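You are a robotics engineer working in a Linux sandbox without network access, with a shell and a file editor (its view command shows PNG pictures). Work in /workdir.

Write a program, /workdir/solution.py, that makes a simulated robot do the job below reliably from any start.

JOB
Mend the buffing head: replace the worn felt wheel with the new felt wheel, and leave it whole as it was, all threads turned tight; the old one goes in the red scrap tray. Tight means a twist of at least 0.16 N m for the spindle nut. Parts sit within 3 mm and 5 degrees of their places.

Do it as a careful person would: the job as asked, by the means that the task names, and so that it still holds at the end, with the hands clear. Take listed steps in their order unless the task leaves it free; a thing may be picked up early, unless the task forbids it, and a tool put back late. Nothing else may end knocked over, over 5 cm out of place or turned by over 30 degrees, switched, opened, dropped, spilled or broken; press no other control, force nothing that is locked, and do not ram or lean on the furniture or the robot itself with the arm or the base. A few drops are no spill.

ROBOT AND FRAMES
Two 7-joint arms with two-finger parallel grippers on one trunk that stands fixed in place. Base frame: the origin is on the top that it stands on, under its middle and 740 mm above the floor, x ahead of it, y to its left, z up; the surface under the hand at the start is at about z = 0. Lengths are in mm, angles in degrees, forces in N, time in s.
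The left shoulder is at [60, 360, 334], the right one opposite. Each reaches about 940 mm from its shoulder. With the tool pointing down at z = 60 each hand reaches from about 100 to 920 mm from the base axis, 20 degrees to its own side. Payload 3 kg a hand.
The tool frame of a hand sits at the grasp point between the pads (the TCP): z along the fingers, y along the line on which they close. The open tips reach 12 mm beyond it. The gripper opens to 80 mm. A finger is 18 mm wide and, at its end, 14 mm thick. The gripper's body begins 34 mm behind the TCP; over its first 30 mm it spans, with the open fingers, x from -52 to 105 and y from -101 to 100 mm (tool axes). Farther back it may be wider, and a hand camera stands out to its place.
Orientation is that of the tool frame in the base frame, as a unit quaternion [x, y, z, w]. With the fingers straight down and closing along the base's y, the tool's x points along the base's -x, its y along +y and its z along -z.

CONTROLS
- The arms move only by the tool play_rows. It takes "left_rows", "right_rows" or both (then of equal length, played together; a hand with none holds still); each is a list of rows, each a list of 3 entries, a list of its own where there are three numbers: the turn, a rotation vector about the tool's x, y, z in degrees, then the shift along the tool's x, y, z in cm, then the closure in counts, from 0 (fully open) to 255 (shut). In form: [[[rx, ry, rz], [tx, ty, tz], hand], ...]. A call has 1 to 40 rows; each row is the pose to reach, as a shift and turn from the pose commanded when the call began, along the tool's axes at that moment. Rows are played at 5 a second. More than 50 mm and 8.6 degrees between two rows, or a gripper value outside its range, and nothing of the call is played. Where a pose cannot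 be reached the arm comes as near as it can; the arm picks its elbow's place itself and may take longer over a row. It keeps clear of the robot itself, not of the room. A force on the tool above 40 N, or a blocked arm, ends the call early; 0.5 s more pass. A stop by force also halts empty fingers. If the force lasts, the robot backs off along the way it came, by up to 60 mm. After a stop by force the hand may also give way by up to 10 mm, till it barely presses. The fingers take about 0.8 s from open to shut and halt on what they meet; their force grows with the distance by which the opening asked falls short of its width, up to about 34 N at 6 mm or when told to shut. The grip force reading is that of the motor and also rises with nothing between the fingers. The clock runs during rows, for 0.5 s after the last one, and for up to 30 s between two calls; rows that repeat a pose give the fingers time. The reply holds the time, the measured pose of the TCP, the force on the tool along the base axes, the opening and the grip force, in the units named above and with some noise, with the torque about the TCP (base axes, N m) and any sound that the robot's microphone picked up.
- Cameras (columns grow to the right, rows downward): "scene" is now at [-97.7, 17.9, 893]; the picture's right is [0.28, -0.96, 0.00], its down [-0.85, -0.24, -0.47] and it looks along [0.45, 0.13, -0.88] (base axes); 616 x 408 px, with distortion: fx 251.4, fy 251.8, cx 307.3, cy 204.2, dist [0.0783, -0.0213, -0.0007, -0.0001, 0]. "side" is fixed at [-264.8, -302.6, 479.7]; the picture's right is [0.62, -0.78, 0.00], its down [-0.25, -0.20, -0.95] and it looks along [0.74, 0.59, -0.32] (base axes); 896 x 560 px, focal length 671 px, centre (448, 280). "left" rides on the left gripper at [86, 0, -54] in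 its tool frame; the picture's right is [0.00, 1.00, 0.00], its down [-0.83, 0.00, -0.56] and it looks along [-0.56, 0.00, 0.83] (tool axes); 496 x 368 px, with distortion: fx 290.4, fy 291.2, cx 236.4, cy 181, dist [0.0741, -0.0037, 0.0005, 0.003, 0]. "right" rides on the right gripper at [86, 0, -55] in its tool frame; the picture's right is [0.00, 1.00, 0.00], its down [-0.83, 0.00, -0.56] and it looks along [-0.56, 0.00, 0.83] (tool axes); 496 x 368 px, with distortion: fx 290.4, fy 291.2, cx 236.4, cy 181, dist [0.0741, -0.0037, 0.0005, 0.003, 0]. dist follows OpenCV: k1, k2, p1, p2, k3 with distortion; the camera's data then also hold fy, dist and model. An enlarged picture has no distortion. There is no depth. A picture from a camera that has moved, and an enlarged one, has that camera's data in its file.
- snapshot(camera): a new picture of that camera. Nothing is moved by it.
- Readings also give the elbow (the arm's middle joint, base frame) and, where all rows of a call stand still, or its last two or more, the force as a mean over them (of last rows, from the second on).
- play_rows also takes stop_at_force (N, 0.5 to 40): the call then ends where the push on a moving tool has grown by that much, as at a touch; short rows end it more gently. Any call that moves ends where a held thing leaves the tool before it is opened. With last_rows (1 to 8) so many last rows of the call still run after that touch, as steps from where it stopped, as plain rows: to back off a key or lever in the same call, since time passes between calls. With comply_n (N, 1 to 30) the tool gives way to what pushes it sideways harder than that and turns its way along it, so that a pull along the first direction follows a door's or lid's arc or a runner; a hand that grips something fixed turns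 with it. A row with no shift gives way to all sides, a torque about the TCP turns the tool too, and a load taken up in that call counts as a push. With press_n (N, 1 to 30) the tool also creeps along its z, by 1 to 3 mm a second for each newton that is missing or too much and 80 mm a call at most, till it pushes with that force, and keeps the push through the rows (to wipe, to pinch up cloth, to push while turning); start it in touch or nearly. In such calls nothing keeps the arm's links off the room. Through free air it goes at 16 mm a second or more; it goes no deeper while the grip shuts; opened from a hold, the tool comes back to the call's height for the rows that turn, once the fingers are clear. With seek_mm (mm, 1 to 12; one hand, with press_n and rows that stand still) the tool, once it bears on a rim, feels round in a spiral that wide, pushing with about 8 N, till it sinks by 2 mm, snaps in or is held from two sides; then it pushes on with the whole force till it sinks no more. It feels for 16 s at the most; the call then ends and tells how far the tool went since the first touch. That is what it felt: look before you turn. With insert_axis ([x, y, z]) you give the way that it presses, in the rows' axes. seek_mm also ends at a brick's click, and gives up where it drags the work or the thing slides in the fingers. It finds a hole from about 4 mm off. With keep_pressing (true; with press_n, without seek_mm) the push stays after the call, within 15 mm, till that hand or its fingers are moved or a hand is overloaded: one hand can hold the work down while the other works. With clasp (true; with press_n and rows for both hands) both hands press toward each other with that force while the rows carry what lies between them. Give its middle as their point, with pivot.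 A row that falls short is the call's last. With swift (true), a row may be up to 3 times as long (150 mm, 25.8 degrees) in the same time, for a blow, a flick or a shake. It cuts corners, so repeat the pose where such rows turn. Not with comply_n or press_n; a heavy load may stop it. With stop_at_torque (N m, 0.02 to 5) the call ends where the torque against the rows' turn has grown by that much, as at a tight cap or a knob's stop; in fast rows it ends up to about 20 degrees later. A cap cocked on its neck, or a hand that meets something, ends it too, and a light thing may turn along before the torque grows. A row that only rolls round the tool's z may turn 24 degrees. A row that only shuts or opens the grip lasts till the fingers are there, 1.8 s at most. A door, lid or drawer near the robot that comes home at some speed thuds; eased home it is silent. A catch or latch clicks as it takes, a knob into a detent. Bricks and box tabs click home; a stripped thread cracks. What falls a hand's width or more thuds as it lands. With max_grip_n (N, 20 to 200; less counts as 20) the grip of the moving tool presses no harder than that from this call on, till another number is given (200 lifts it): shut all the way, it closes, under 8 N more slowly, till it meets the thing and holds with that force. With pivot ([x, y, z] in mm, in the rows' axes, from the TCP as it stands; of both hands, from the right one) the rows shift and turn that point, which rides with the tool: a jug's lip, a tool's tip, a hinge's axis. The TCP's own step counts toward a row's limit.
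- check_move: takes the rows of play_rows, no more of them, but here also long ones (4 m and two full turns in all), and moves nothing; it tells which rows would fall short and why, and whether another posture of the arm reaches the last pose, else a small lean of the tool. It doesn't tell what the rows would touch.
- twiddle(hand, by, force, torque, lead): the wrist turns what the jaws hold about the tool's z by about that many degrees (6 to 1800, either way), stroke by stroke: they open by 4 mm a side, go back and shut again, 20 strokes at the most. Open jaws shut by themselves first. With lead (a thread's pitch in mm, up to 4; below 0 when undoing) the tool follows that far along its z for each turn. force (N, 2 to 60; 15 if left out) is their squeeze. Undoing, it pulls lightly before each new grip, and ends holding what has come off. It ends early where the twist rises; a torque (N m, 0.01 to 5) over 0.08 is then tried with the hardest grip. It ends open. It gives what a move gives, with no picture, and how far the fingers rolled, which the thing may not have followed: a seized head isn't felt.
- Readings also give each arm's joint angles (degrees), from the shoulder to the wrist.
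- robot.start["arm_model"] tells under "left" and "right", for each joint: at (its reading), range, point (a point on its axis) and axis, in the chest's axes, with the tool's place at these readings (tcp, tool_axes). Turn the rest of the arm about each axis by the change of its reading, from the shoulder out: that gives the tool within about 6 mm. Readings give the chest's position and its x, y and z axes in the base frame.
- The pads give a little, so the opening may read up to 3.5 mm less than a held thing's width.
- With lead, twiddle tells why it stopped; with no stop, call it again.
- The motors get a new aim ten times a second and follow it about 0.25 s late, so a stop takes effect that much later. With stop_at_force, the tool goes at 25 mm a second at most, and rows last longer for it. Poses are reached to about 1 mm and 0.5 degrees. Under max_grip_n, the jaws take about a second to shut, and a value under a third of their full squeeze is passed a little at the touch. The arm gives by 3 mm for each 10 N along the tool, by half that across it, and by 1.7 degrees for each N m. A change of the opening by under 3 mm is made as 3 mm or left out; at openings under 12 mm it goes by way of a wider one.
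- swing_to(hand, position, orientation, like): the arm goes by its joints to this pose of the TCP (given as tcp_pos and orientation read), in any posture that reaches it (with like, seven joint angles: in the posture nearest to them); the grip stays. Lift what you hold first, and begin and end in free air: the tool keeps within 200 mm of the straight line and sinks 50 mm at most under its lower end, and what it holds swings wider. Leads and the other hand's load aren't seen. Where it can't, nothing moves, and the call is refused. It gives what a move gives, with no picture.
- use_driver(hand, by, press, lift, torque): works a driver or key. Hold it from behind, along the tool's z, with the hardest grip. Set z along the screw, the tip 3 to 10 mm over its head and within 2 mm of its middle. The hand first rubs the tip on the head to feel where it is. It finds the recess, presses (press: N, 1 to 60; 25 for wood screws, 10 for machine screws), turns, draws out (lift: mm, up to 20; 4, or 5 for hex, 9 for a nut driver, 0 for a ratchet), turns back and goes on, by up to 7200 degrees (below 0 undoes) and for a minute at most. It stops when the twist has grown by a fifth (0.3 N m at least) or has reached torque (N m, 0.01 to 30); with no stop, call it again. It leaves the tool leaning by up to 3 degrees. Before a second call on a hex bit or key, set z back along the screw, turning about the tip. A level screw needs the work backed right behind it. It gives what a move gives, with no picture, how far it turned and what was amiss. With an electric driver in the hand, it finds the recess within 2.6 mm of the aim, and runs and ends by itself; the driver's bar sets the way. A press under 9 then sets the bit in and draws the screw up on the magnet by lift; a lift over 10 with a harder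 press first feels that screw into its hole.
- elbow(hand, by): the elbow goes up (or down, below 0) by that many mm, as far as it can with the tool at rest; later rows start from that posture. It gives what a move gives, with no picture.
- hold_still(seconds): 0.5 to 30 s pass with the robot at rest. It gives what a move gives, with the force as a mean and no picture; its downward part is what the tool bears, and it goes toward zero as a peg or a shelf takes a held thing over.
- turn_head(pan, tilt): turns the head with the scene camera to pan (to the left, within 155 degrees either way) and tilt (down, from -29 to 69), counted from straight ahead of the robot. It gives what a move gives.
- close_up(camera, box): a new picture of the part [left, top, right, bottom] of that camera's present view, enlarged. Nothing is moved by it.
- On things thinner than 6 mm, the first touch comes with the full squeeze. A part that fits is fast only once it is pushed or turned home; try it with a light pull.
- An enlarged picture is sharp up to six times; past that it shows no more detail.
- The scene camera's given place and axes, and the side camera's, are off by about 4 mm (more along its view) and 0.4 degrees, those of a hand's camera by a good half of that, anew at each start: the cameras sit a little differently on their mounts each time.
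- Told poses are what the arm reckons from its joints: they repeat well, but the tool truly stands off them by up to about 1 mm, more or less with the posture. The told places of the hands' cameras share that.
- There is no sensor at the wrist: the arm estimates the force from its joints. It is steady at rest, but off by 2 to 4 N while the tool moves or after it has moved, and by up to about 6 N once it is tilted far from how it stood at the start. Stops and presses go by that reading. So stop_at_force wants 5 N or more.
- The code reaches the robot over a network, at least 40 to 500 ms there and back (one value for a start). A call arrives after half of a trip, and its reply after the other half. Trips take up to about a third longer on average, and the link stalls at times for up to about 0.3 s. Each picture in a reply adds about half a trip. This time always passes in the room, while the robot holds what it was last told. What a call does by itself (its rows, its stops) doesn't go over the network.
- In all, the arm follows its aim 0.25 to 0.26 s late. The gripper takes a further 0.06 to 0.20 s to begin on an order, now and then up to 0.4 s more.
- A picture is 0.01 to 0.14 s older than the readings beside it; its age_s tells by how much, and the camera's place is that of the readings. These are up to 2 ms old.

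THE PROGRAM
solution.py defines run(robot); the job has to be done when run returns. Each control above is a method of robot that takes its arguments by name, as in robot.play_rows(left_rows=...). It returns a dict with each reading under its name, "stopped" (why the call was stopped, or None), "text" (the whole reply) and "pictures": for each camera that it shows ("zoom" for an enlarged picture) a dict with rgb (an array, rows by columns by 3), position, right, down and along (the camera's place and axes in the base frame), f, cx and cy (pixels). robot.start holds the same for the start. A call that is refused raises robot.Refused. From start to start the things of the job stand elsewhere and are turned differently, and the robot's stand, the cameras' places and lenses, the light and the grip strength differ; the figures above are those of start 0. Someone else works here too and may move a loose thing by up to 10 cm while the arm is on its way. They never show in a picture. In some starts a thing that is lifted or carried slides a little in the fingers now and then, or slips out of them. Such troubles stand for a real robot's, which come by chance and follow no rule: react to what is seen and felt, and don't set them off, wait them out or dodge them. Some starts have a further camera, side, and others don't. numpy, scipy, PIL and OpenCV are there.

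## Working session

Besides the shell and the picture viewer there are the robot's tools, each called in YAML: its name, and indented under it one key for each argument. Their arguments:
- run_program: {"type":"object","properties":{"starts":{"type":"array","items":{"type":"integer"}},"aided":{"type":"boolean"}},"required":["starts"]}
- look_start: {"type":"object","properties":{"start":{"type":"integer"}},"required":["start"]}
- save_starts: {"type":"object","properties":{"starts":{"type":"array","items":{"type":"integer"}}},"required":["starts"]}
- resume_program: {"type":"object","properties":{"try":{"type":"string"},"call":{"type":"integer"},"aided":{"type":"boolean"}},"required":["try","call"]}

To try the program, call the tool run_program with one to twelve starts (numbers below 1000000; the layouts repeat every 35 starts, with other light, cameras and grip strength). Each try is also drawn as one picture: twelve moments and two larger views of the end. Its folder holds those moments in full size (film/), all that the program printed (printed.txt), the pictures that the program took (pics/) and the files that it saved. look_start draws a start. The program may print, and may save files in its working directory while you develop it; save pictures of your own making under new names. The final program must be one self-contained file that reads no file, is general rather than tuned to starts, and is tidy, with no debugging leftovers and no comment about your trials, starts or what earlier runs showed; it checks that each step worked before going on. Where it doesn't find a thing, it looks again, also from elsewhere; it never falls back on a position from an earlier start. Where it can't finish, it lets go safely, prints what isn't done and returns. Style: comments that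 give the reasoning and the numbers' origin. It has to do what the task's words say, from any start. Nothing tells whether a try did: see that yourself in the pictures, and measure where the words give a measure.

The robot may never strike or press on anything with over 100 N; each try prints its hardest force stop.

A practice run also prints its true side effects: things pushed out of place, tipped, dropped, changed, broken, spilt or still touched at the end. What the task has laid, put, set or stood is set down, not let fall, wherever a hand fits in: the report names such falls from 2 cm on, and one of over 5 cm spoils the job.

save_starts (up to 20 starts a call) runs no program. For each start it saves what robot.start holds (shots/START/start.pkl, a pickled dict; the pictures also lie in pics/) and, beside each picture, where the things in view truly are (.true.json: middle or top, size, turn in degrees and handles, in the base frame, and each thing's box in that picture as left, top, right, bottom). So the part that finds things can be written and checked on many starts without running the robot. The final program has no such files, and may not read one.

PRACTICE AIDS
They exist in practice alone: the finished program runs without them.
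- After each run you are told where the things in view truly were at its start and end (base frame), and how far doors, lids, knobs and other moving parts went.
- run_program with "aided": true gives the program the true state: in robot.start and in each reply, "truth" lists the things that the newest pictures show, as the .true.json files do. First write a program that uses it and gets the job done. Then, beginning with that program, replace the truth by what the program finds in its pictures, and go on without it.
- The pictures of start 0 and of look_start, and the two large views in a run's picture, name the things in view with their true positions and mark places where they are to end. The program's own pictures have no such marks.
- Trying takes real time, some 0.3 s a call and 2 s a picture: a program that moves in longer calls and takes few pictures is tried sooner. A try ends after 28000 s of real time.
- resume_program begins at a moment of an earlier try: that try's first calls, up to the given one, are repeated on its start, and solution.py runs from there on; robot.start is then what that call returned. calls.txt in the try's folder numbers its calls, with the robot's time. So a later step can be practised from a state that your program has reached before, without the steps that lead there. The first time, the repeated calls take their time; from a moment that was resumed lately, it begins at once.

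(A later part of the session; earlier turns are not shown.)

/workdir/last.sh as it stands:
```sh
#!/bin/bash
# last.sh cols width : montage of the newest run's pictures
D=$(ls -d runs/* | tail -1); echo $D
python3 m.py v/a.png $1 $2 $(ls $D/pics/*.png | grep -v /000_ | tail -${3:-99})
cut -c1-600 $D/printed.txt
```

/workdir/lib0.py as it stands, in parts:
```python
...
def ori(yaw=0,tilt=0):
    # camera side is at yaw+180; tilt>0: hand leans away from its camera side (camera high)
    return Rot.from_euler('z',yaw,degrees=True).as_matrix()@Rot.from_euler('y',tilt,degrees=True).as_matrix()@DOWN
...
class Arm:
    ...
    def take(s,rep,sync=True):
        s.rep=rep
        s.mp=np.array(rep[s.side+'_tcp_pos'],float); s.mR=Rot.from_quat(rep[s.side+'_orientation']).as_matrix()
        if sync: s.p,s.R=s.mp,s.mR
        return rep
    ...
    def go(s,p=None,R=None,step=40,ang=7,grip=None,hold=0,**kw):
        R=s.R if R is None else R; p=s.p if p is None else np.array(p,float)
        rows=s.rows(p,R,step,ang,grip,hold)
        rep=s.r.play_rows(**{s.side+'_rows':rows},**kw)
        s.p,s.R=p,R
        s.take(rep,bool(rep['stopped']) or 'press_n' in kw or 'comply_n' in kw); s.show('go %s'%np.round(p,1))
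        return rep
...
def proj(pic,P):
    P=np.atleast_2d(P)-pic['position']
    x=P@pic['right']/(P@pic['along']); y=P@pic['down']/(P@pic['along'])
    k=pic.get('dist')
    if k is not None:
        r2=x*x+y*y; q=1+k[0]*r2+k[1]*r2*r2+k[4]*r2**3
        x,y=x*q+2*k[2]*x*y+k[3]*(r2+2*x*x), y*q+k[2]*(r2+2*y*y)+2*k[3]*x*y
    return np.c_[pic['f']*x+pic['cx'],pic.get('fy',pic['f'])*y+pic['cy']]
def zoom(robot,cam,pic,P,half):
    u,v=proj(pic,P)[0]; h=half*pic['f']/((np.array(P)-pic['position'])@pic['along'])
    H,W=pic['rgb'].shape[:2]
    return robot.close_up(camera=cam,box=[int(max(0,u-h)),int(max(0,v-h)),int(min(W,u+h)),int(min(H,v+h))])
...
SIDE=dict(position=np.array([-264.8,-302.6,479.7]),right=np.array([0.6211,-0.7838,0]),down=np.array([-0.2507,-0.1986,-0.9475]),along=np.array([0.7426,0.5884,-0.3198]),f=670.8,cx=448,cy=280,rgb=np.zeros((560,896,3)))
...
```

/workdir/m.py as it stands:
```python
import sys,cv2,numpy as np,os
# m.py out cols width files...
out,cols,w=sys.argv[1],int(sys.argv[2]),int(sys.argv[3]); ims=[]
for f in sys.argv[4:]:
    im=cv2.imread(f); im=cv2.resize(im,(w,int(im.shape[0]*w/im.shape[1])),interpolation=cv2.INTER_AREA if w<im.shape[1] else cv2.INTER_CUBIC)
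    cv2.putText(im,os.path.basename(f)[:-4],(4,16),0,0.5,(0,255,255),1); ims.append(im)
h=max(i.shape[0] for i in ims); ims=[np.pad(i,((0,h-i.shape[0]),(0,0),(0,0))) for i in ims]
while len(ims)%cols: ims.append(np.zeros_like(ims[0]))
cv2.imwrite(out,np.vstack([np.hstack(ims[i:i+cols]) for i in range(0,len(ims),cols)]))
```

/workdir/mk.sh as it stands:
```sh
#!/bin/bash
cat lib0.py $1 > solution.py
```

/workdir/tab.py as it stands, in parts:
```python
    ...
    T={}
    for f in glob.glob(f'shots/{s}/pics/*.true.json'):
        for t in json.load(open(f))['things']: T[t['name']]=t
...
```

```bash
cd /workdir; ./last.sh 3 480 | cut -c1-400
```

```text
runs/009_start0
go [365. 210. 225.] t 196.9 [364.9, 210.4, 225.5] rot [ 0.2 -0.1 -0. ] F [1.6, 0.8, -1.2] w 31.2 30.1   
go [365. 210. 225.] t 199.4 [365.3, 210.9, 226.0] rot [-0.1 -0.   0.5] F [2.2, 1.4, -1.2] w 31.2 29.9   
go [365. 210. 225.] t 202.2 [365.0, 210.3, 225.8] rot [0.2 0.  0.5] F [1.6, 0.8, -0.6] w 31.2 30.4   
[32.0, 26.8, 33.6, 103.0, -17.2, 54.9, -48.4]
go [365. 210. 200.] t 203.1 [364.7, 210.4, 200.3] rot [ 0.3 -0.   0.1] F [1.6, -0.2, -0.1] w 31.2 30.4   
   T spindle nut [365.0, 210.0, 193.0] 152.0 1
go [365. 210. 180.] t 205.8 [365.0, 210.3, 184.3] rot [0. 0. 0.] F [2.4, 1.3, 2.5] w 31.2 29.7 STOP stopped in row 10 (right hand): the force on the tool changed by as mu 
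   T spindle nut [365.0, 210.0, 177.0] 152.0 0
twiddle{'hand': 'right', 'by': 1800, 'force': 30, 'lead': 1.25, 'torque': 0.25} t 271.6 [365.2, 209.6, 180.9] rot [0. 0. 0.] F [2.4, 0.1, 0.1] w 48.4 0.1   ['fingers rolled: 1060.0', 'strokes: 7']
[57.4, 26.6, 5.0, 104.9, -4.2, 48.4, 104.4] [0.11, 0.11, -0.01]
   T spindle nut [365.0, 210.0, 173.0] 173.0 0
twiddle{'hand': 'right', 'by': 1800, 'force': 30, 'lead': 1.25, 'torque': 0.25} t 337.5 [364.7, 209.8, 177.5] rot [0. 0. 0.] F [1.4, 1.4, 1.0] w 48.0 0.0   ['fingers rolled: 900.0', 'strokes: 6']
[57.3, 26.9, 5.1, 105.0, -4.0, 47.9, 104.6] [-0.09, 0.18, -0.08]
   T spindle nut [365.0, 210.0, 170.0] -6.0 0
twiddle{'hand': 'right', 'by': 1800, 'force': 30, 'lead': 1.25, 'torque': 0.25} t 373.0 [364.9, 210.0, 177.0] rot [0. 0. 0.] F [1.6, 1.1, 0.1] w 48.4 0.1 STOP the twist at the wrist rose to the torque asked for ['fingers rolled: 184.0', 'strokes: 4']
[33.9, 30.9, 31.2, 104.2, -20.7, 50.3, -40.9] [-0.09, 0.22, -0.12]
   T spindle nut [365.0, 210.0, 169.0] 159.0 0
t: 373.0
left_tcp_pos: [399.6, 520.0, 450.0]
left_orientation: [0.0, 1.0, 0.0, 0.0]
left_force: [1.0, 0.2, 0.3]
left_mean force: [0.89, 0.27, 0.21]
left_ft_torque: [-0.02, 0.05, 0.05]
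left_gripper_width: 80.0
left_gripper_force: 0.0
left_joint angles: [-10.9, -34.2, -11.1, 133.4, -6.3, 80.3, -19.1]
left_elbow: [-51.8, 355.0, 641.0]
right_tcp_pos: [364.9, 210.0, 177.0]
right_orientation: [0.847, -0.532, 0.003, -0.002]
right_force: [1.6, 1.1, 0.1]
right_mean force: [1.54, 1.17, 0.0]
right_ft_torque: [-0.09, 0.22, -0.12]
right_gripper_width: 48.4
right_gripper_force: 0.1
right_joint angles: [33.9, 30.9, 31.2, 104.2, -20.7, 50.3, -40.9]
right_elbow: [221.0, -199.8, 569.0]
chest position: [-0.1, -0.0, 334.0]
chest axes: [[1.0, 0.0, 0.0], [0.0, 1.0, 0.0], [0.0, 0.0, 1.0]]
head pan, tilt: [16.1, 62.1]
fingers rolled: 184.0
strokes: 4
stopped: the twist at the wrist rose to the torque asked for
```

```bash
cd /workdir; tail -3 runs/009_start0/calls.txt; cat > e7.py <<'E'
def run(robot):
    R=Arm(robot,'right'); R.grip=255
    S=np.array([365,210,0.]); Z=np.array([0,0,1.])
    def step(a,n):
        for k in range(n):
            rep=robot.play_rows(right_rows=[[[0,0,a],[0,0,0],255]]*3)
            R.take(rep)
            yaw=np.degrees(np.arctan2(R.mR[1,0],R.mR[0,0]))
            ny=[x['yaw'] for x in rep.get('truth',[]) if x['name']=='spindle nut']
            if k%4==3: ny=[x['yaw'] for x in zoom(robot,'side',SIDE,[365,210,180],50)['truth'] if x['name']=='spindle nut']
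            print('yaw %.1f'%yaw,rep['right_ft_torque'],ny,rep['stopped'] or '',[l for l in rep['text'].split('\n') if 'sound' in l or 'heard' in l] or '')
    R.go(grip=255,hold=3)
    step(-4,12); print(); step(8,24)
E
./mk.sh e7.py
```

```text
29 337.5 s close_up
30 373.0 s twiddle
31 373.1 s close_up
```

resume_program:
  try: "009_start0"
  call: 30
  aided: true

```text
start 0: the program ran to its end; ended at 418 s after 46 calls; force stops 0; side effects: buff nut is still touched; picture: runs/010_start0/film.png
truly, at the start (base frame, mm): new felt wheel middle [278.0, 64.0, 10.0], turned 58.0 degrees; spacer collar middle [365.0, 210.0, 126.0], turned -90.0 degrees; cotton mop middle [365.0, 210.0, 143.0], turned -90.0 degrees; clamping flange middle [365.0, 210.0, 157.0], turned -90.0 degrees; spindle nut middle [365.0, 210.0, 169.0], turned -90.0 degrees; worn felt wheel middle [365.0, 210.0, 108.0], turned -90.0 degrees; red scrap tray top [309.0, 380.0, 4.0], turned -57.0 degrees; buffing head leaflet middle [586.0, 186.0, 133.0], turned -100.0 degrees
truly, at the end (base frame, mm): new felt wheel middle [278.0, 64.0, 10.0], turned 58.0 degrees; spacer collar middle [365.0, 210.0, 126.0], turned -90.0 degrees; cotton mop middle [365.0, 210.0, 143.0], turned -90.0 degrees; clamping flange middle [365.0, 210.0, 157.0], turned -90.0 degrees; spindle nut middle [365.0, 210.0, 169.0], turned 151.0 degrees; worn felt wheel middle [365.0, 210.0, 108.0], turned -90.0 degrees; red scrap tray top [309.0, 380.0, 4.0], turned -57.0 degrees; buffing head leaflet middle [586.0, 186.0, 133.0], turned -100.0 degrees; red scrap tray middle [309.0, 380.0, 15.0], turned -57.0 degrees; display cradle middle [85.0, 115.0, 11.0], turned -85.0 degrees
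go [364.7 210.2 177. ] t 374.8 [364.7, 210.2, 177.0] rot [-0.1  0.1 -0. ] F [1.6, 1.1, 0.3] w 30.4 33.8   
yaw -60.8 [0.09, 0.23, -0.29] [162.0]  
yaw -56.7 [-0.14, 0.35, -0.17] [166.0]  
yaw -52.6 [-0.11, 0.25, -0.2] [171.0]  
yaw -48.4 [-0.15, 0.22, -0.08] [175.0]  
yaw -44.4 [-0.12, 0.14, -0.04] [179.0]  
yaw -40.4 [-0.05, 0.21, -0.09] [-177.0]  
yaw -36.5 [-0.01, 0.08, -0.12] [-173.0]  
yaw -32.5 [0.0, -0.04, -0.11] [-169.0]  
yaw -28.6 [-0.02, 0.27, -0.15] [-165.0]  
yaw -24.5 [-0.11, 0.0, -0.06] [-161.0]  
yaw -20.5 [0.03, 0.02, -0.02] [-157.0]  
yaw -16.3 [-0.09, 0.06, -0.05] [-152.0]  

yaw -24.2 [-0.07, 0.12, -0.12] [-160.0]  
yaw -32.4 [0.22, 0.09, -0.04] [-169.0]  
yaw -40.5 [-0.16, 0.18, -0.09] [-177.0]  
yaw -48.5 [-0.07, 0.18, -0.08] [175.0]  
yaw -56.2 [-0.03, 0.19, 0.11] [168.0]  
yaw -64.2 [-0.01, 0.15, 0.05] [160.0]  
yaw -71.9 [0.06, 0.07, 0.11] [152.0]  
yaw -79.3 [-0.07, 0.24, 0.46] [151.0]  
yaw -87.9 [-0.02, 0.12, 0.2] [151.0]  
yaw -95.9 [0.1, 0.13, 0.06] [151.0]  
yaw -103.6 [-0.08, 0.25, 0.37] [151.0]  
yaw -111.5 [-0.05, 0.1, 0.34] [151.0]  
yaw -119.7 [-0.06, 0.22, 0.27] [151.0]  
yaw -128.2 [0.09, 0.03, -0.01] [151.0]  
yaw -135.3 [0.04, 0.26, 0.52] [151.0]  
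yaw -143.6 [-0.04, 0.08, 0.22] [151.0]  
yaw -151.6 [0.0, 0.21, 0.35] [151.0]  
yaw -160.2 [-0.23, 0.17, -0.05] [151.0]  
yaw -167.1 [-0.1, -0.01, 0.38] [151.0]  
yaw -175.5 [-0.09, -0.04, 0.2] [151.0]  
yaw 176.2 [0.02, 0.07, 0.18] [151.0]  
yaw 167.8 [0.12, 0.11, 0.0] [151.0]  
yaw 160.8 [0.11, 0.13, 0.47] [151.0]  
yaw 152.2 [-0.13, 0.03, 0.22] [151.0]
```

```bash
cd /workdir; ./last.sh 3 480 | cut -c1-400
```

```text
runs/010_start0
go [364.7 210.2 177. ] t 374.8 [364.7, 210.2, 177.0] rot [-0.1  0.1 -0. ] F [1.6, 1.1, 0.3] w 30.4 33.8   
yaw -60.8 [0.09, 0.23, -0.29] [162.0]  
yaw -56.7 [-0.14, 0.35, -0.17] [166.0]  
yaw -52.6 [-0.11, 0.25, -0.2] [171.0]  
yaw -48.4 [-0.15, 0.22, -0.08] [175.0]  
yaw -44.4 [-0.12, 0.14, -0.04] [179.0]  
yaw -40.4 [-0.05, 0.21, -0.09] [-177.0]  
yaw -36.5 [-0.01, 0.08, -0.12] [-173.0]  
yaw -32.5 [0.0, -0.04, -0.11] [-169.0]  
yaw -28.6 [-0.02, 0.27, -0.15] [-165.0]  
yaw -24.5 [-0.11, 0.0, -0.06] [-161.0]  
yaw -20.5 [0.03, 0.02, -0.02] [-157.0]  
yaw -16.3 [-0.09, 0.06, -0.05] [-152.0]  

yaw -24.2 [-0.07, 0.12, -0.12] [-160.0]  
yaw -32.4 [0.22, 0.09, -0.04] [-169.0]  
yaw -40.5 [-0.16, 0.18, -0.09] [-177.0]  
yaw -48.5 [-0.07, 0.18, -0.08] [175.0]  
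yaw -56.2 [-0.03, 0.19, 0.11] [168.0]  
yaw -64.2 [-0.01, 0.15, 0.05] [160.0]  
yaw -71.9 [0.06, 0.07, 0.11] [152.0]  
yaw -79.3 [-0.07, 0.24, 0.46] [151.0]  
yaw -87.9 [-0.02, 0.12, 0.2] [151.0]  
yaw -95.9 [0.1, 0.13, 0.06] [151.0]  
yaw -103.6 [-0.08, 0.25, 0.37] [151.0]  
yaw -111.5 [-0.05, 0.1, 0.34] [151.0]  
yaw -119.7 [-0.06, 0.22, 0.27] [151.0]  
yaw -128.2 [0.09, 0.03, -0.01] [151.0]  
yaw -135.3 [0.04, 0.26, 0.52] [151.0]  
yaw -143.6 [-0.04, 0.08, 0.22] [151.0]  
yaw -151.6 [0.0, 0.21, 0.35] [151.0]  
yaw -160.2 [-0.23, 0.17, -0.05] [151.0]  
yaw -167.1 [-0.1, -0.01, 0.38] [151.0]  
yaw -175.5 [-0.09, -0.04, 0.2] [151.0]  
yaw 176.2 [0.02, 0.07, 0.18] [151.0]  
yaw 167.8 [0.12, 0.11, 0.0] [151.0]  
yaw 160.8 [0.11, 0.13, 0.47] [151.0]  
yaw 152.2 [-0.13, 0.03, 0.22] [151.0]  
```

```bash
cd /workdir; cat > f1.py <<'E'
from lib0 import *
ims=[]
for s in range(0,35,3):
    d=pickle.load(open(f'shots/{s}/start.pkl','rb'))
    for c in('left','right'):
        p=d['pictures'][c]; R=Rot.from_quat(d[c+'_orientation']).as_matrix()
        if s<13: print(s,c,p['rgb'].shape,p['f'],p['cx'],p['cy'],p['dist'],np.round(R.T@(p['position']-d[c+'_tcp_pos']),1),np.round(R.T@p['along'],3))
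    ims.append(cv2.resize(p['rgb'][:,:,::-1],(400,297)))
cv2.imwrite('v/a.png',np.vstack([np.hstack(ims[i:i+4]) for i in range(0,12,4)]))
E
python3 f1.py
```

```text
0 left (368, 496, 3) 290.4 236.4 181.0 [ 0.0741 -0.0037  0.0005  0.003   0.    ] [ 86.1   1.  -53.6] [-0.563  0.     0.826]
0 right (368, 496, 3) 290.4 236.4 181.0 [ 0.0741 -0.0037  0.0005  0.003   0.    ] [ 86.1   0.7 -55.4] [-0.563  0.     0.827]
3 left (368, 496, 3) 290.4 236.4 181.0 [ 0.0741 -0.0037  0.0005  0.003   0.    ] [ 85.    0.3 -53.7] [-0.564 -0.     0.826]
3 right (368, 496, 3) 290.4 236.4 181.0 [ 0.0741 -0.0037  0.0005  0.003   0.    ] [ 85.2   0.2 -54.8] [-0.564  0.     0.826]
6 left (368, 496, 3) 290.4 236.4 181.0 [ 0.0741 -0.0037  0.0005  0.003   0.    ] [ 86.5  -0.4 -53.9] [-0.562  0.001  0.827]
6 right (368, 496, 3) 290.4 236.4 181.0 [ 0.0741 -0.0037  0.0005  0.003   0.    ] [ 86.3  -0.4 -55.3] [-0.562 -0.     0.827]
9 left (368, 496, 3) 290.4 236.4 181.0 [ 0.0741 -0.0037  0.0005  0.003   0.    ] [ 86.   -0.3 -54. ] [-0.562  0.     0.827]
9 right (368, 496, 3) 290.4 236.4 181.0 [ 0.0741 -0.0037  0.0005  0.003   0.    ] [ 86.   -0.4 -54.8] [-0.563  0.     0.827]
12 left (368, 496, 3) 290.4 236.4 181.0 [ 0.0741 -0.0037  0.0005  0.003   0.    ] [ 86.1   0.6 -54.1] [-0.562  0.001  0.827]
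12 right (368, 496, 3) 290.4 236.4 181.0 [ 0.0741 -0.0037  0.0005  0.003   0.    ] [ 85.5   0.5 -55.1] [-0.562  0.001  0.827]
```

View /workdir/v/a.png

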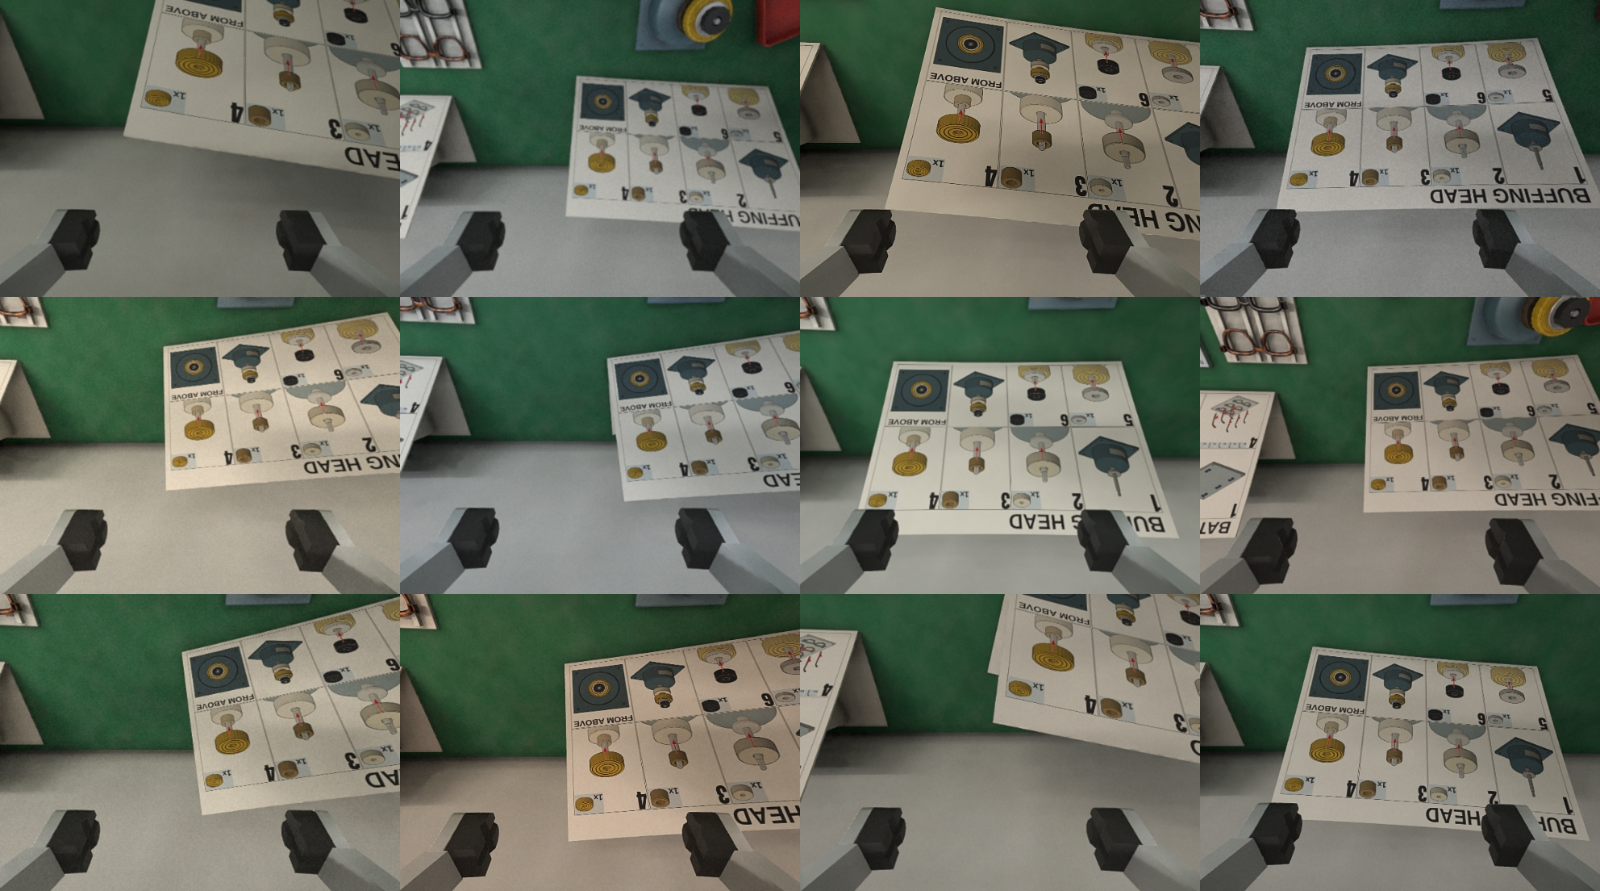

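```bash
cd /workdir; cat > f2.py <<'E'
from lib0 import *
import json
def load(f):
    p=json.load(open(f[:-4]+'.json')); p={k:(np.array(v) if isinstance(v,list) else v) for k,v in p.items()}; p['rgb']=cv2.imread(f)[:,:,::-1]; return p
def rect(p,P):
    uv=proj(p,P.reshape(-1,3)).astype(np.float32).reshape(*P.shape[:2],2)
    return cv2.remap(np.ascontiguousarray(p['rgb']),uv[...,0],uv[...,1],cv2.INTER_CUBIC)
if __name__=='__main__':
  out=[]
  for sg in(-1,1):
    acc=[];acc2=[]
    for s in range(35):
        d=pickle.load(open(f'shots/{s}/start.pkl','rb'))
        for c in('left','right'):
            p=d['pictures'][c]; R=Rot.from_quat(d[c+'_orientation']).as_matrix(); t=np.array(d[c+'_tcp_pos'])
            y,z=np.meshgrid(np.arange(30,65,.0625),np.arange(20,-25,-.0625))
            acc.append(rect(p,np.dstack([9+0*y,sg*y,z])@R.T+t).astype(float))
    out+= [np.median(acc,0),acc[17]]
  im=np.hstack(out); im=(255*(im/255)**.6).astype(np.uint8)[:,:,::-1].copy()
  for k in range(4):
    for y in range(30,65,5): cv2.line(im,(k*560+(y-30)*16,0),(k*560+(y-30)*16,720),(0,0,255),1); cv2.putText(im,str(y),(k*560+(y-30)*16,12),0,.45,(0,255,255))
  for z in range(20,-25,-5): cv2.line(im,(0,(20-z)*16),(2240,(20-z)*16),(0,0,255),1); cv2.putText(im,str(z),(0,(20-z)*16),0,.45,(0,255,255))
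  cv2.imwrite('v/a.png',im)
E
python3 f2.py
```

```text
(no output)
```

View /workdir/v/a.png

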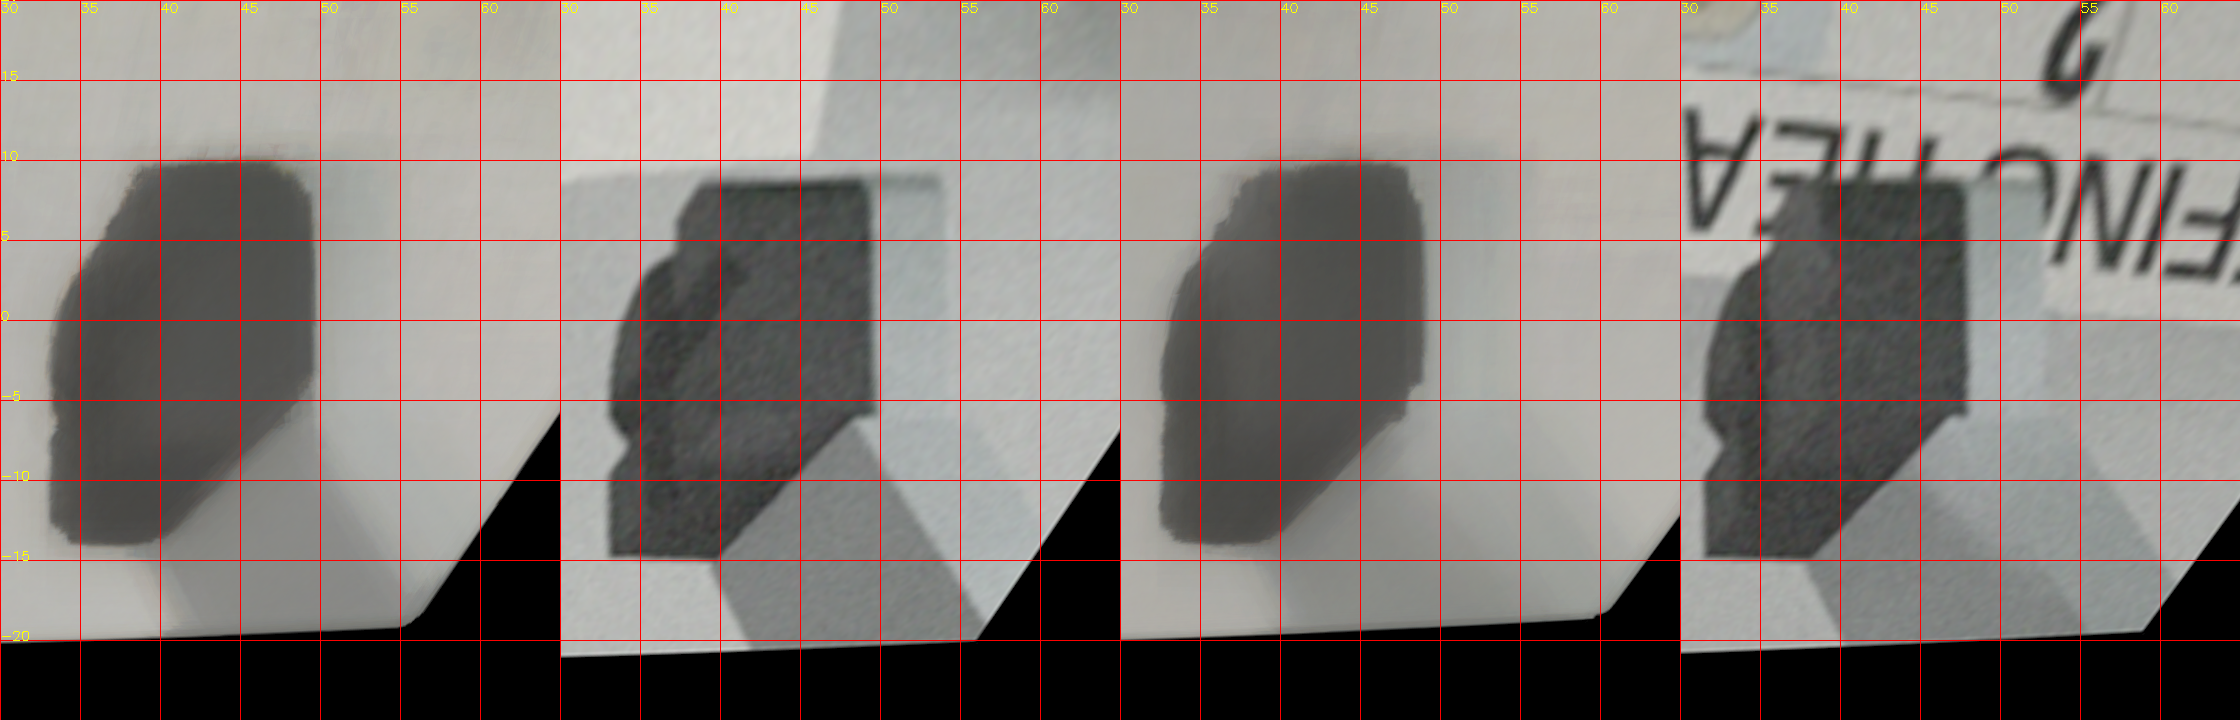

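```bash
cd /workdir; cat > f3.py <<'E'
from lib0 import *
from scipy.optimize import minimize
from scipy.ndimage import map_coordinates
import itertools,time
def model(g):
    ztip,yb,ys,ztop,zfar=g; t=np.linspace(0,1,10)[:,None]; P=[];N=[]
    for a,b,n in(((9,41,ztip),(9,47.5,ztip),(0,0,1)),((9,yb,-4),(9,yb,8),(0,1,0)),((7,ys,ztop),(-7,ys,ztop),(0,1,0)),((-9,41,zfar),(-9,47,zfar),(0,0,-1))):
        for sg in(1,-1):
            m=np.array([1,sg,1]); P.append((np.array(a)+t*(np.array(b)-a))*m); N.append(0*t+np.array(n)*m)
    return np.vstack(P),np.vstack(N)
D=[]
for s in range(35):
    d=pickle.load(open(f'shots/{s}/start.pkl','rb'))
    for c in('left','right'):
        p=d['pictures'][c]; R=Rot.from_quat(d[c+'_orientation']).as_matrix(); t=np.array(d[c+'_tcp_pos'])
        g=p['rgb'].astype(np.float32).mean(2)
        D.append((p,R,t,{k:cv2.GaussianBlur(g,(0,0),k) for k in(2,.7)},s,c))
def score(k,E,g,dl,bl):
    p,R,t,G=D[k][:4]; P,N=model(g); v=[]
    for sg in(1,-1):
        X=(P+sg*dl*N)[None]-np.atleast_2d(E)[:,None]
        uv=proj(p,X.reshape(-1,3)@R.T+t); v.append(map_coordinates(G[bl],[uv[:,1],uv[:,0]],order=1,mode='nearest').reshape(-1,len(P)))
    d=v[0]-v[1]
    return (np.sign(d)*np.sqrt(np.abs(d))).mean(1)
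g=np.array([9.7,49.3,48.2,-5.2,-5.2]); grid=np.array(list(itertools.product(*[np.arange(-7,7.1,1)]*3)))
E=np.array([grid[score(k,grid,g,1,2).argmax()] for k in range(70)])
for it in range(3):
    E=np.array([minimize(lambda e:-score(k,e,g,.35,.7)[0],E[k],method='Nelder-Mead',options=dict(initial_simplex=E[k]+np.vstack([np.zeros(3),.4*np.eye(3)]),xatol=.02,fatol=1e-4)).x for k in range(70)])
    print('mean',E.mean(0),'sd',E.std(0),'L',E[::2].mean(0),'R',E[1::2].mean(0))
    E[:,[0,2]]-=E.mean(0)[[0,2]]
    g=minimize(lambda g:-np.mean([score(k,E[k],g,.35,.7)[0] for k in range(70)]),g,method='Nelder-Mead',options=dict(initial_simplex=g+np.vstack([np.zeros(5),.3*np.eye(5)]),xatol=.01,fatol=1e-4)).x; print(g)
sc=[score(k,E[k],g,.35,.7)[0] for k in range(70)]
print(np.round(np.c_[E,sc][:16],2),np.min(sc),np.abs(E).max(0))
E
python3 f3.py
```

```text
mean [-0.52725328  0.28548346  0.17748593] sd [1.77189997 1.53533009 2.33683878] L [-0.60232741  0.30077836 -0.01458037] R [-0.45217916  0.27018857  0.36955222]
[ 9.8700957  49.55034311 49.12945629 -4.59925542 -4.91867983]
mean [-0.00796981  0.29250493  0.00228289] sd [1.78705082 1.5495263  2.35995573] L [-0.08434895  0.30955745 -0.18774489] R [0.06840933 0.27545242 0.19231067]
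[ 9.87146349 49.55379015 49.14469426 -4.57571482 -4.9156442 ]
mean [-0.00812691  0.29127859  0.00681082] sd [1.78686878 1.5495513  2.36051412] L [-0.08401862  0.30824517 -0.18341047] R [0.06776479 0.27431201 0.19703212]
[ 9.87143517 49.55463518 49.1505611  -4.57140828 -4.91730767]
[[ 3.67  0.31 -3.44  6.93]
 [ 0.05  0.79 -1.72  7.06]
 [ 2.52 -0.39 -5.01  8.3 ]
 [-0.37 -0.94  1.6   8.96]
 [-3.56  0.5   1.69  7.71]
 [ 2.2   0.49 -0.25  7.49]
 [ 0.97 -0.33 -0.98  7.88]
 [ 2.48 -0.71 -2.78  7.08]
 [ 1.52 -1.34 -1.28  7.1 ]
 [-3.13 -2.24  2.14  6.84]
 [ 2.03  0.15 -2.63  6.92]
 [ 0.6  -1.1  -0.41  7.53]
 [ 1.28  0.65 -2.58  7.31]
 [-3.57  2.01  0.98  7.92]
 [ 0.21  0.11 -1.46  9.28]
 [-2.5   0.65  0.98  8.22]] 6.445408 [5.41280729 5.46346857 5.73772051]
```

```bash
cd /workdir; cat > f4.py <<'E'
from f2 import *
from scipy.optimize import minimize
from scipy.ndimage import map_coordinates
import matplotlib
E
python3 -c "import matplotlib" ; cat > f4.py <<'E'
from f2 import *
from scipy.optimize import minimize
from scipy.ndimage import map_coordinates
EL=np.array([3.67,0.31,-3.44]);ER=np.array([0.05,0.79,-1.72])
def cal(f,e):
    p=load(f); M=np.array([[0,1,0],[-.827,0,-.562],[-.562,0,.827]]); R=np.array([p['right'],p['down'],p['along']]).T@M
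    p['position']=p['position']+R@e; return p
rows=[]
for f,e,c,r in(('007_start0/pics/034',ER,[416,-66,15],16),('004_start0/pics/008',ER,[365,210,176.8],16),('007_start0/pics/050',ER,[330,-69,9],20),('007_start0/pics/044',ER,[330.5,-69,226.5],20),('007_start0/pics/065',ER,[230,-60,18],29),('007_start0/pics/087',EL,[350,62,16],12),('007_start0/pics/072',EL,[365,210,134],12),('007_start0/pics/097',EL,[364,210,218],28)):
    p=cal('runs/'+f+'_zoom.png',e)
    x,y=np.meshgrid(np.linspace(-1.15,1.15,460)*r,np.linspace(-1.15,1.15,460)*r)
    im=rect(p,np.dstack([x,y,0*x])+c); im=(255*(im/255)**.6).astype(np.uint8)[:,:,::-1].copy()
    k=460/2.3/r
    for v in range(-30,31,2):
        cv2.line(im,(int(230+v*k),226),(int(230+v*k),234 if v%10 else 245),(0,0,255));cv2.line(im,(226,int(230+v*k)),(234 if v%10 else 245,int(230+v*k)),(0,0,255))
    rows.append(im)
cv2.imwrite('v/a.png',np.vstack([np.hstack(rows[:4]),np.hstack(rows[4:])]))
E
python3 f4.py
```

```text
Traceback (most recent call last):
  File "<string>", line 1, in <module>
    import matplotlib
ModuleNotFoundError: No module named 'matplotlib'
```

View /workdir/v/a.png

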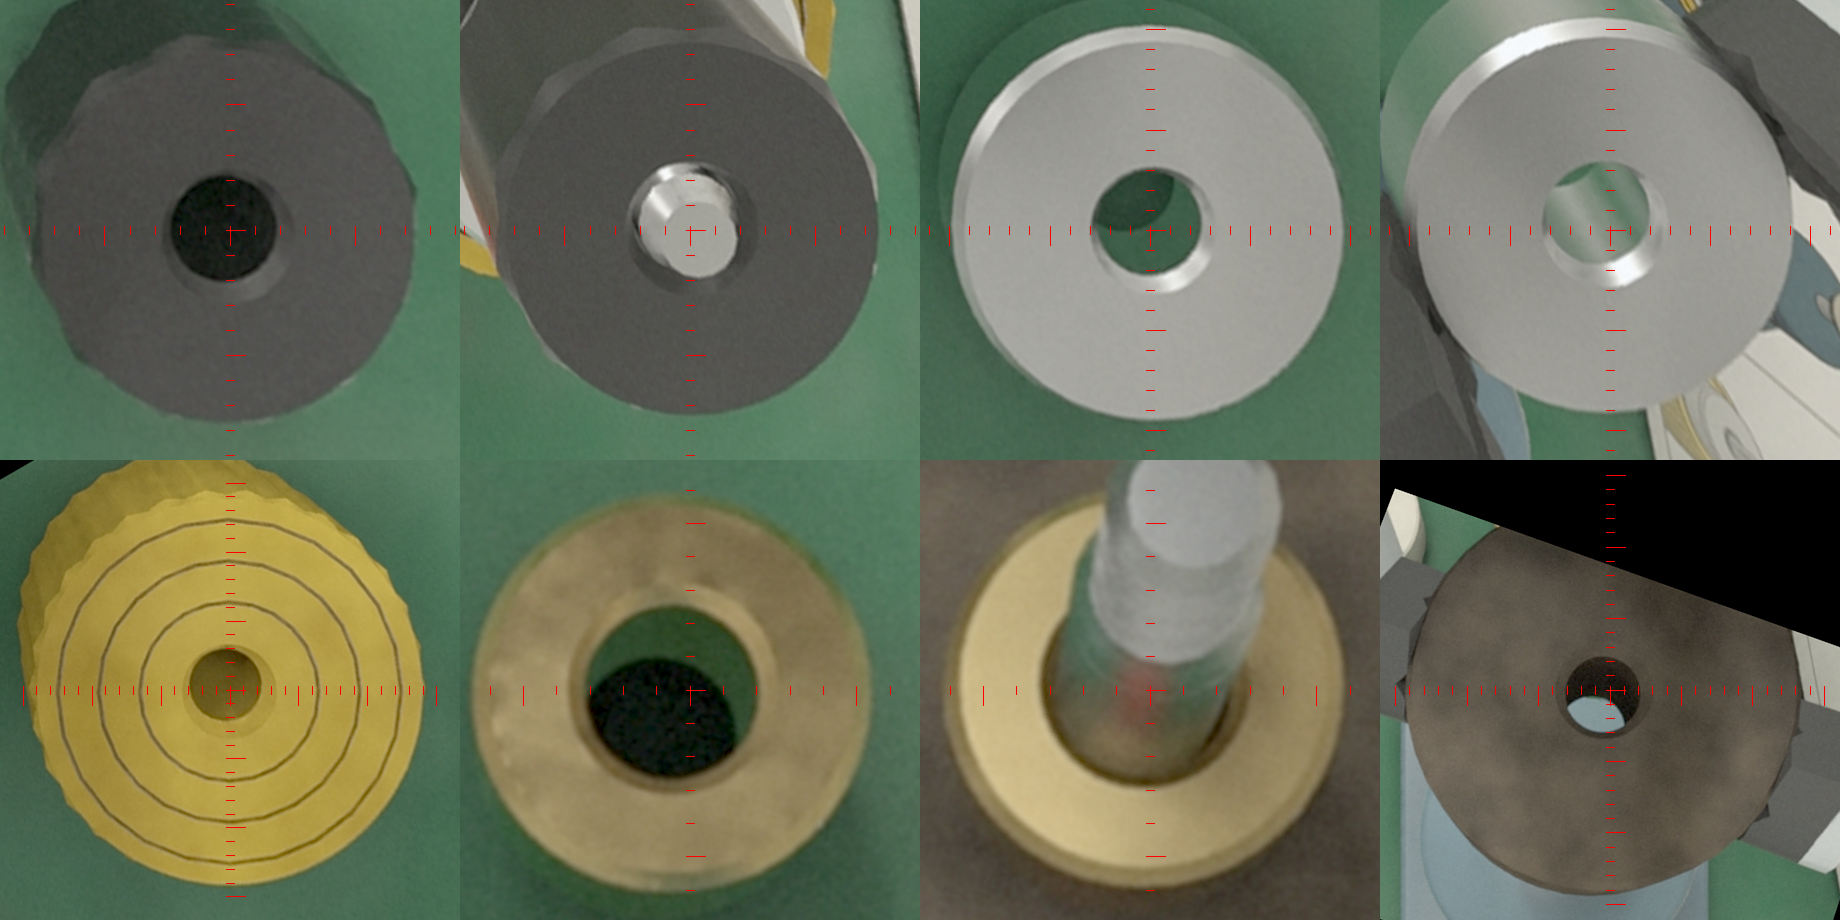

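```bash
cd /workdir; cat > c1.py <<'E'
from f2 import *
import glob
np.set_printoptions(precision=2,suppress=True,linewidth=200)
def feat(c): c=np.array(c,float)+3; return np.array([np.log(c[0]/c[1]),np.log(c[2]/c[1]),np.log(c.mean())])
acc={}
for s in range(35):
    d=pickle.load(open(f'shots/{s}/start.pkl','rb'))
    T={}
    for f in glob.glob(f'shots/{s}/pics/*.true.json'):
        for t in json.load(open(f))['things']: T[t['name']]=np.array(t.get('centre') or t.get('top'))
    for cam in('scene','side','left','right'):
        p=d['pictures'][cam]; I=p['rgb'].astype(float)+3
        a=np.log(I[...,0]/I[...,1]); b=np.log(I[...,2]/I[...,1])
        m=(a<-.3)&(b<-.12)&(I[...,1]>25)
        mat=feat(np.median(p['rgb'][m],0)); acc.setdefault('mat_'+cam,[]).append(mat)
        acc.setdefault('matspread_'+cam,[]).append([a[m].std(),b[m].std(),np.log(I[m].mean(1)).std()])
        if cam!='scene': continue
        H=T['spindle nut']*[1,1,0]
        for n,P in(('new',T['new felt wheel']+[0,-15,10]),('tray',T['red scrap tray']*[1,1,0]+[10,-15,5]),('plate',H+[-55,-50,8]),('housing',H+[-40,0,74]),('mop',H+[-28,0,143])):
            u,v=np.round(proj(p,P)[0]).astype(int); acc.setdefault(n,[]).append(feat(p['rgb'][v,u])-mat)
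for k,v in acc.items():
    v=np.array(v); print(k,'med',np.median(v,0),'p10',np.percentile(v,10,0),'p90',np.percentile(v,90,0),'min',v.min(0),'max',v.max(0))
ims=[]
for s in(0,17,30,11):
    d=pickle.load(open(f'shots/{s}/start.pkl','rb')); p=d['pictures']['scene']
    y,x=np.meshgrid(np.arange(900,-500,-2.),np.arange(900,-200,-2.))
    im=rect(p,np.dstack([x,y,0*x]))[:,:,::-1].copy()
    for k in range(0,700,50): cv2.line(im,(k,0),(k,550),(0,255,255),1); cv2.putText(im,str(900-2*k),(k,12),0,.4,(0,0,255)); cv2.line(im,(0,k),(700,k),(0,255,255),1); cv2.putText(im,str(900-2*k),(0,k),0,.4,(0,0,255))
    ims.append(im)
cv2.imwrite('v/a.png',np.vstack([np.hstack(ims[:2]),np.hstack(ims[2:])]))
E
python3 c1.py; cat runs/003_start0/pics/015_zoom.json
```

```text
mat_scene med [-0.58 -0.36  4.  ] p10 [-0.64 -0.43  3.88] p90 [-0.51 -0.3   4.12] min [-0.66 -0.45  3.81] max [-0.48 -0.28  4.18]
matspread_scene med [0.07 0.03 0.18] p10 [0.06 0.03 0.17] p90 [0.08 0.04 0.22] min [0.06 0.03 0.15] max [0.09 0.05 0.23]
new med [0.62 0.26 1.15] p10 [0.59 0.24 1.08] p90 [0.65 0.27 1.24] min [0.47 0.2  0.78] max [0.66 0.29 1.34]
tray med [1.6  0.23 0.19] p10 [1.56 0.2  0.13] p90 [1.66 0.27 0.3 ] min [ 0.68  0.16 -0.03] max [1.67 0.34 1.35]
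plate med [0.39 0.41 0.31] p10 [0.36 0.39 0.22] p90 [0.42 0.44 0.37] min [0.32 0.38 0.2 ] max [0.43 0.47 0.43]
housing med [0.44 0.41 0.49] p10 [0.4  0.4  0.41] p90 [0.47 0.43 0.58] min [0.37 0.38 0.39] max [0.52 0.46 0.64]
mop med [ 0.8  -0.76  0.31] p10 [ 0.77 -1.08 -0.5 ] p90 [ 0.84 -0.54  0.5 ] min [ 0.74 -1.49 -1.37] max [ 0.96 -0.08  0.54]
mat_side med [-0.59 -0.37  3.98] p10 [-0.64 -0.41  3.83] p90 [-0.52 -0.31  4.12] min [-0.65 -0.47  3.71] max [-0.47 -0.28  4.15]
matspread_side med [0.07 0.03 0.15] p10 [0.06 0.03 0.14] p90 [0.07 0.04 0.18] min [0.06 0.03 0.12] max [0.08 0.05 0.27]
mat_left med [-0.6  -0.37  3.9 ] p10 [-0.64 -0.42  3.78] p90 [-0.55 -0.32  4.09] min [-0.68 -0.52  3.71] max [-0.47 -0.29  4.15]
matspread_left med [0.07 0.03 0.15] p10 [0.06 0.03 0.13] p90 [0.08 0.05 0.2 ] min [0.06 0.03 0.12] max [0.09 0.05 0.28]
mat_right med [-0.59 -0.37  4.08] p10 [-0.64 -0.42  3.96] p90 [-0.54 -0.31  4.23] min [-0.66 -0.44  3.84] max [-0.48 -0.28  4.33]
matspread_right med [0.06 0.03 0.2 ] p10 [0.06 0.03 0.18] p90 [0.07 0.04 0.23] min [0.05 0.02 0.16] max [0.08 0.05 0.28]
{"position": [-264.8, -302.6, 479.7], "right": [0.6211, -0.7838, 0.0], "down": [-0.2507, -0.1986, -0.9475], "along": [0.7426, 0.5884, -0.3198], "f": 1806.1, "cx": 472.2, "cy": 393.1, "age_s": 0.105}
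```

View /workdir/v/a.png

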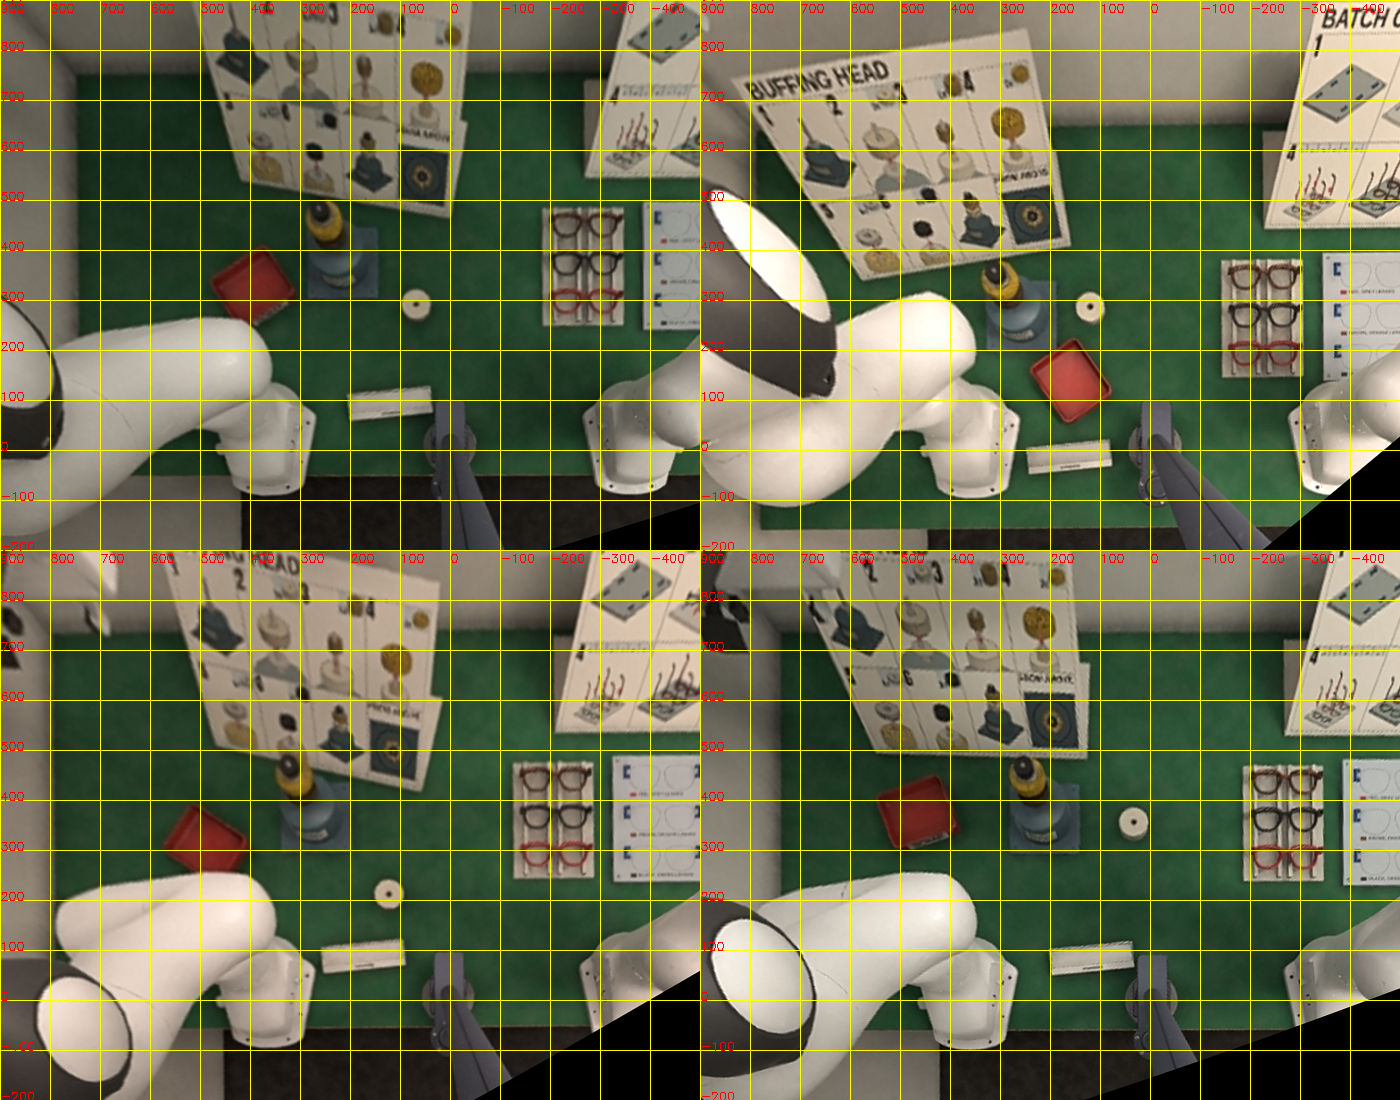

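```bash
cd /workdir; cat > f5.py <<'E'
from f2 import *
def grid(im,us,vs,k,step):
    im=im[:,:,::-1].copy()
    for u in range(us[0],us[1],step): x=int((u-us[0])*k); cv2.line(im,(x,0),(x,2000),(0,0,255) if u else (255,0,0),1); cv2.putText(im,str(u),(x,12),0,.4,(0,255,255))
    for v in range(vs[0],vs[1],step): y=int((vs[1]-v)*k); cv2.line(im,(0,y),(2000,y),(0,0,255) if v else (255,0,0),1); cv2.putText(im,str(v),(0,y),0,.4,(0,255,255))
    return im
k=3; out=[]
for f,yaw,ax in(('015',-52,0),('018',39,1)):
    p=load(f'runs/003_start0/pics/{f}_zoom.png'); R=ori(yaw); u,v=np.meshgrid(np.arange(-120,120,1/k),np.arange(180,-40,-1/k))
    P=np.array([365,210,230.])+u[...,None]*R[:,ax]+v[...,None]*[0,0,1]
    out.append(grid(rect(p,P),(-120,120),(-40,180),k,20))
p=load('runs/003_start0/pics/002_zoom.png'); u,v=np.meshgrid(np.arange(-80,80,1/k),np.arange(200,-20,-1/k))
out.append(grid(rect(p,np.array([365,210,0.])+u[...,None]*np.array([.631,-.776,0])+v[...,None]*[0,0,1]),(-80,80),(-20,200),k,20))
cv2.imwrite('v/a.png',np.hstack(out))
E
python3 f5.py
```

```text
(no output)
```

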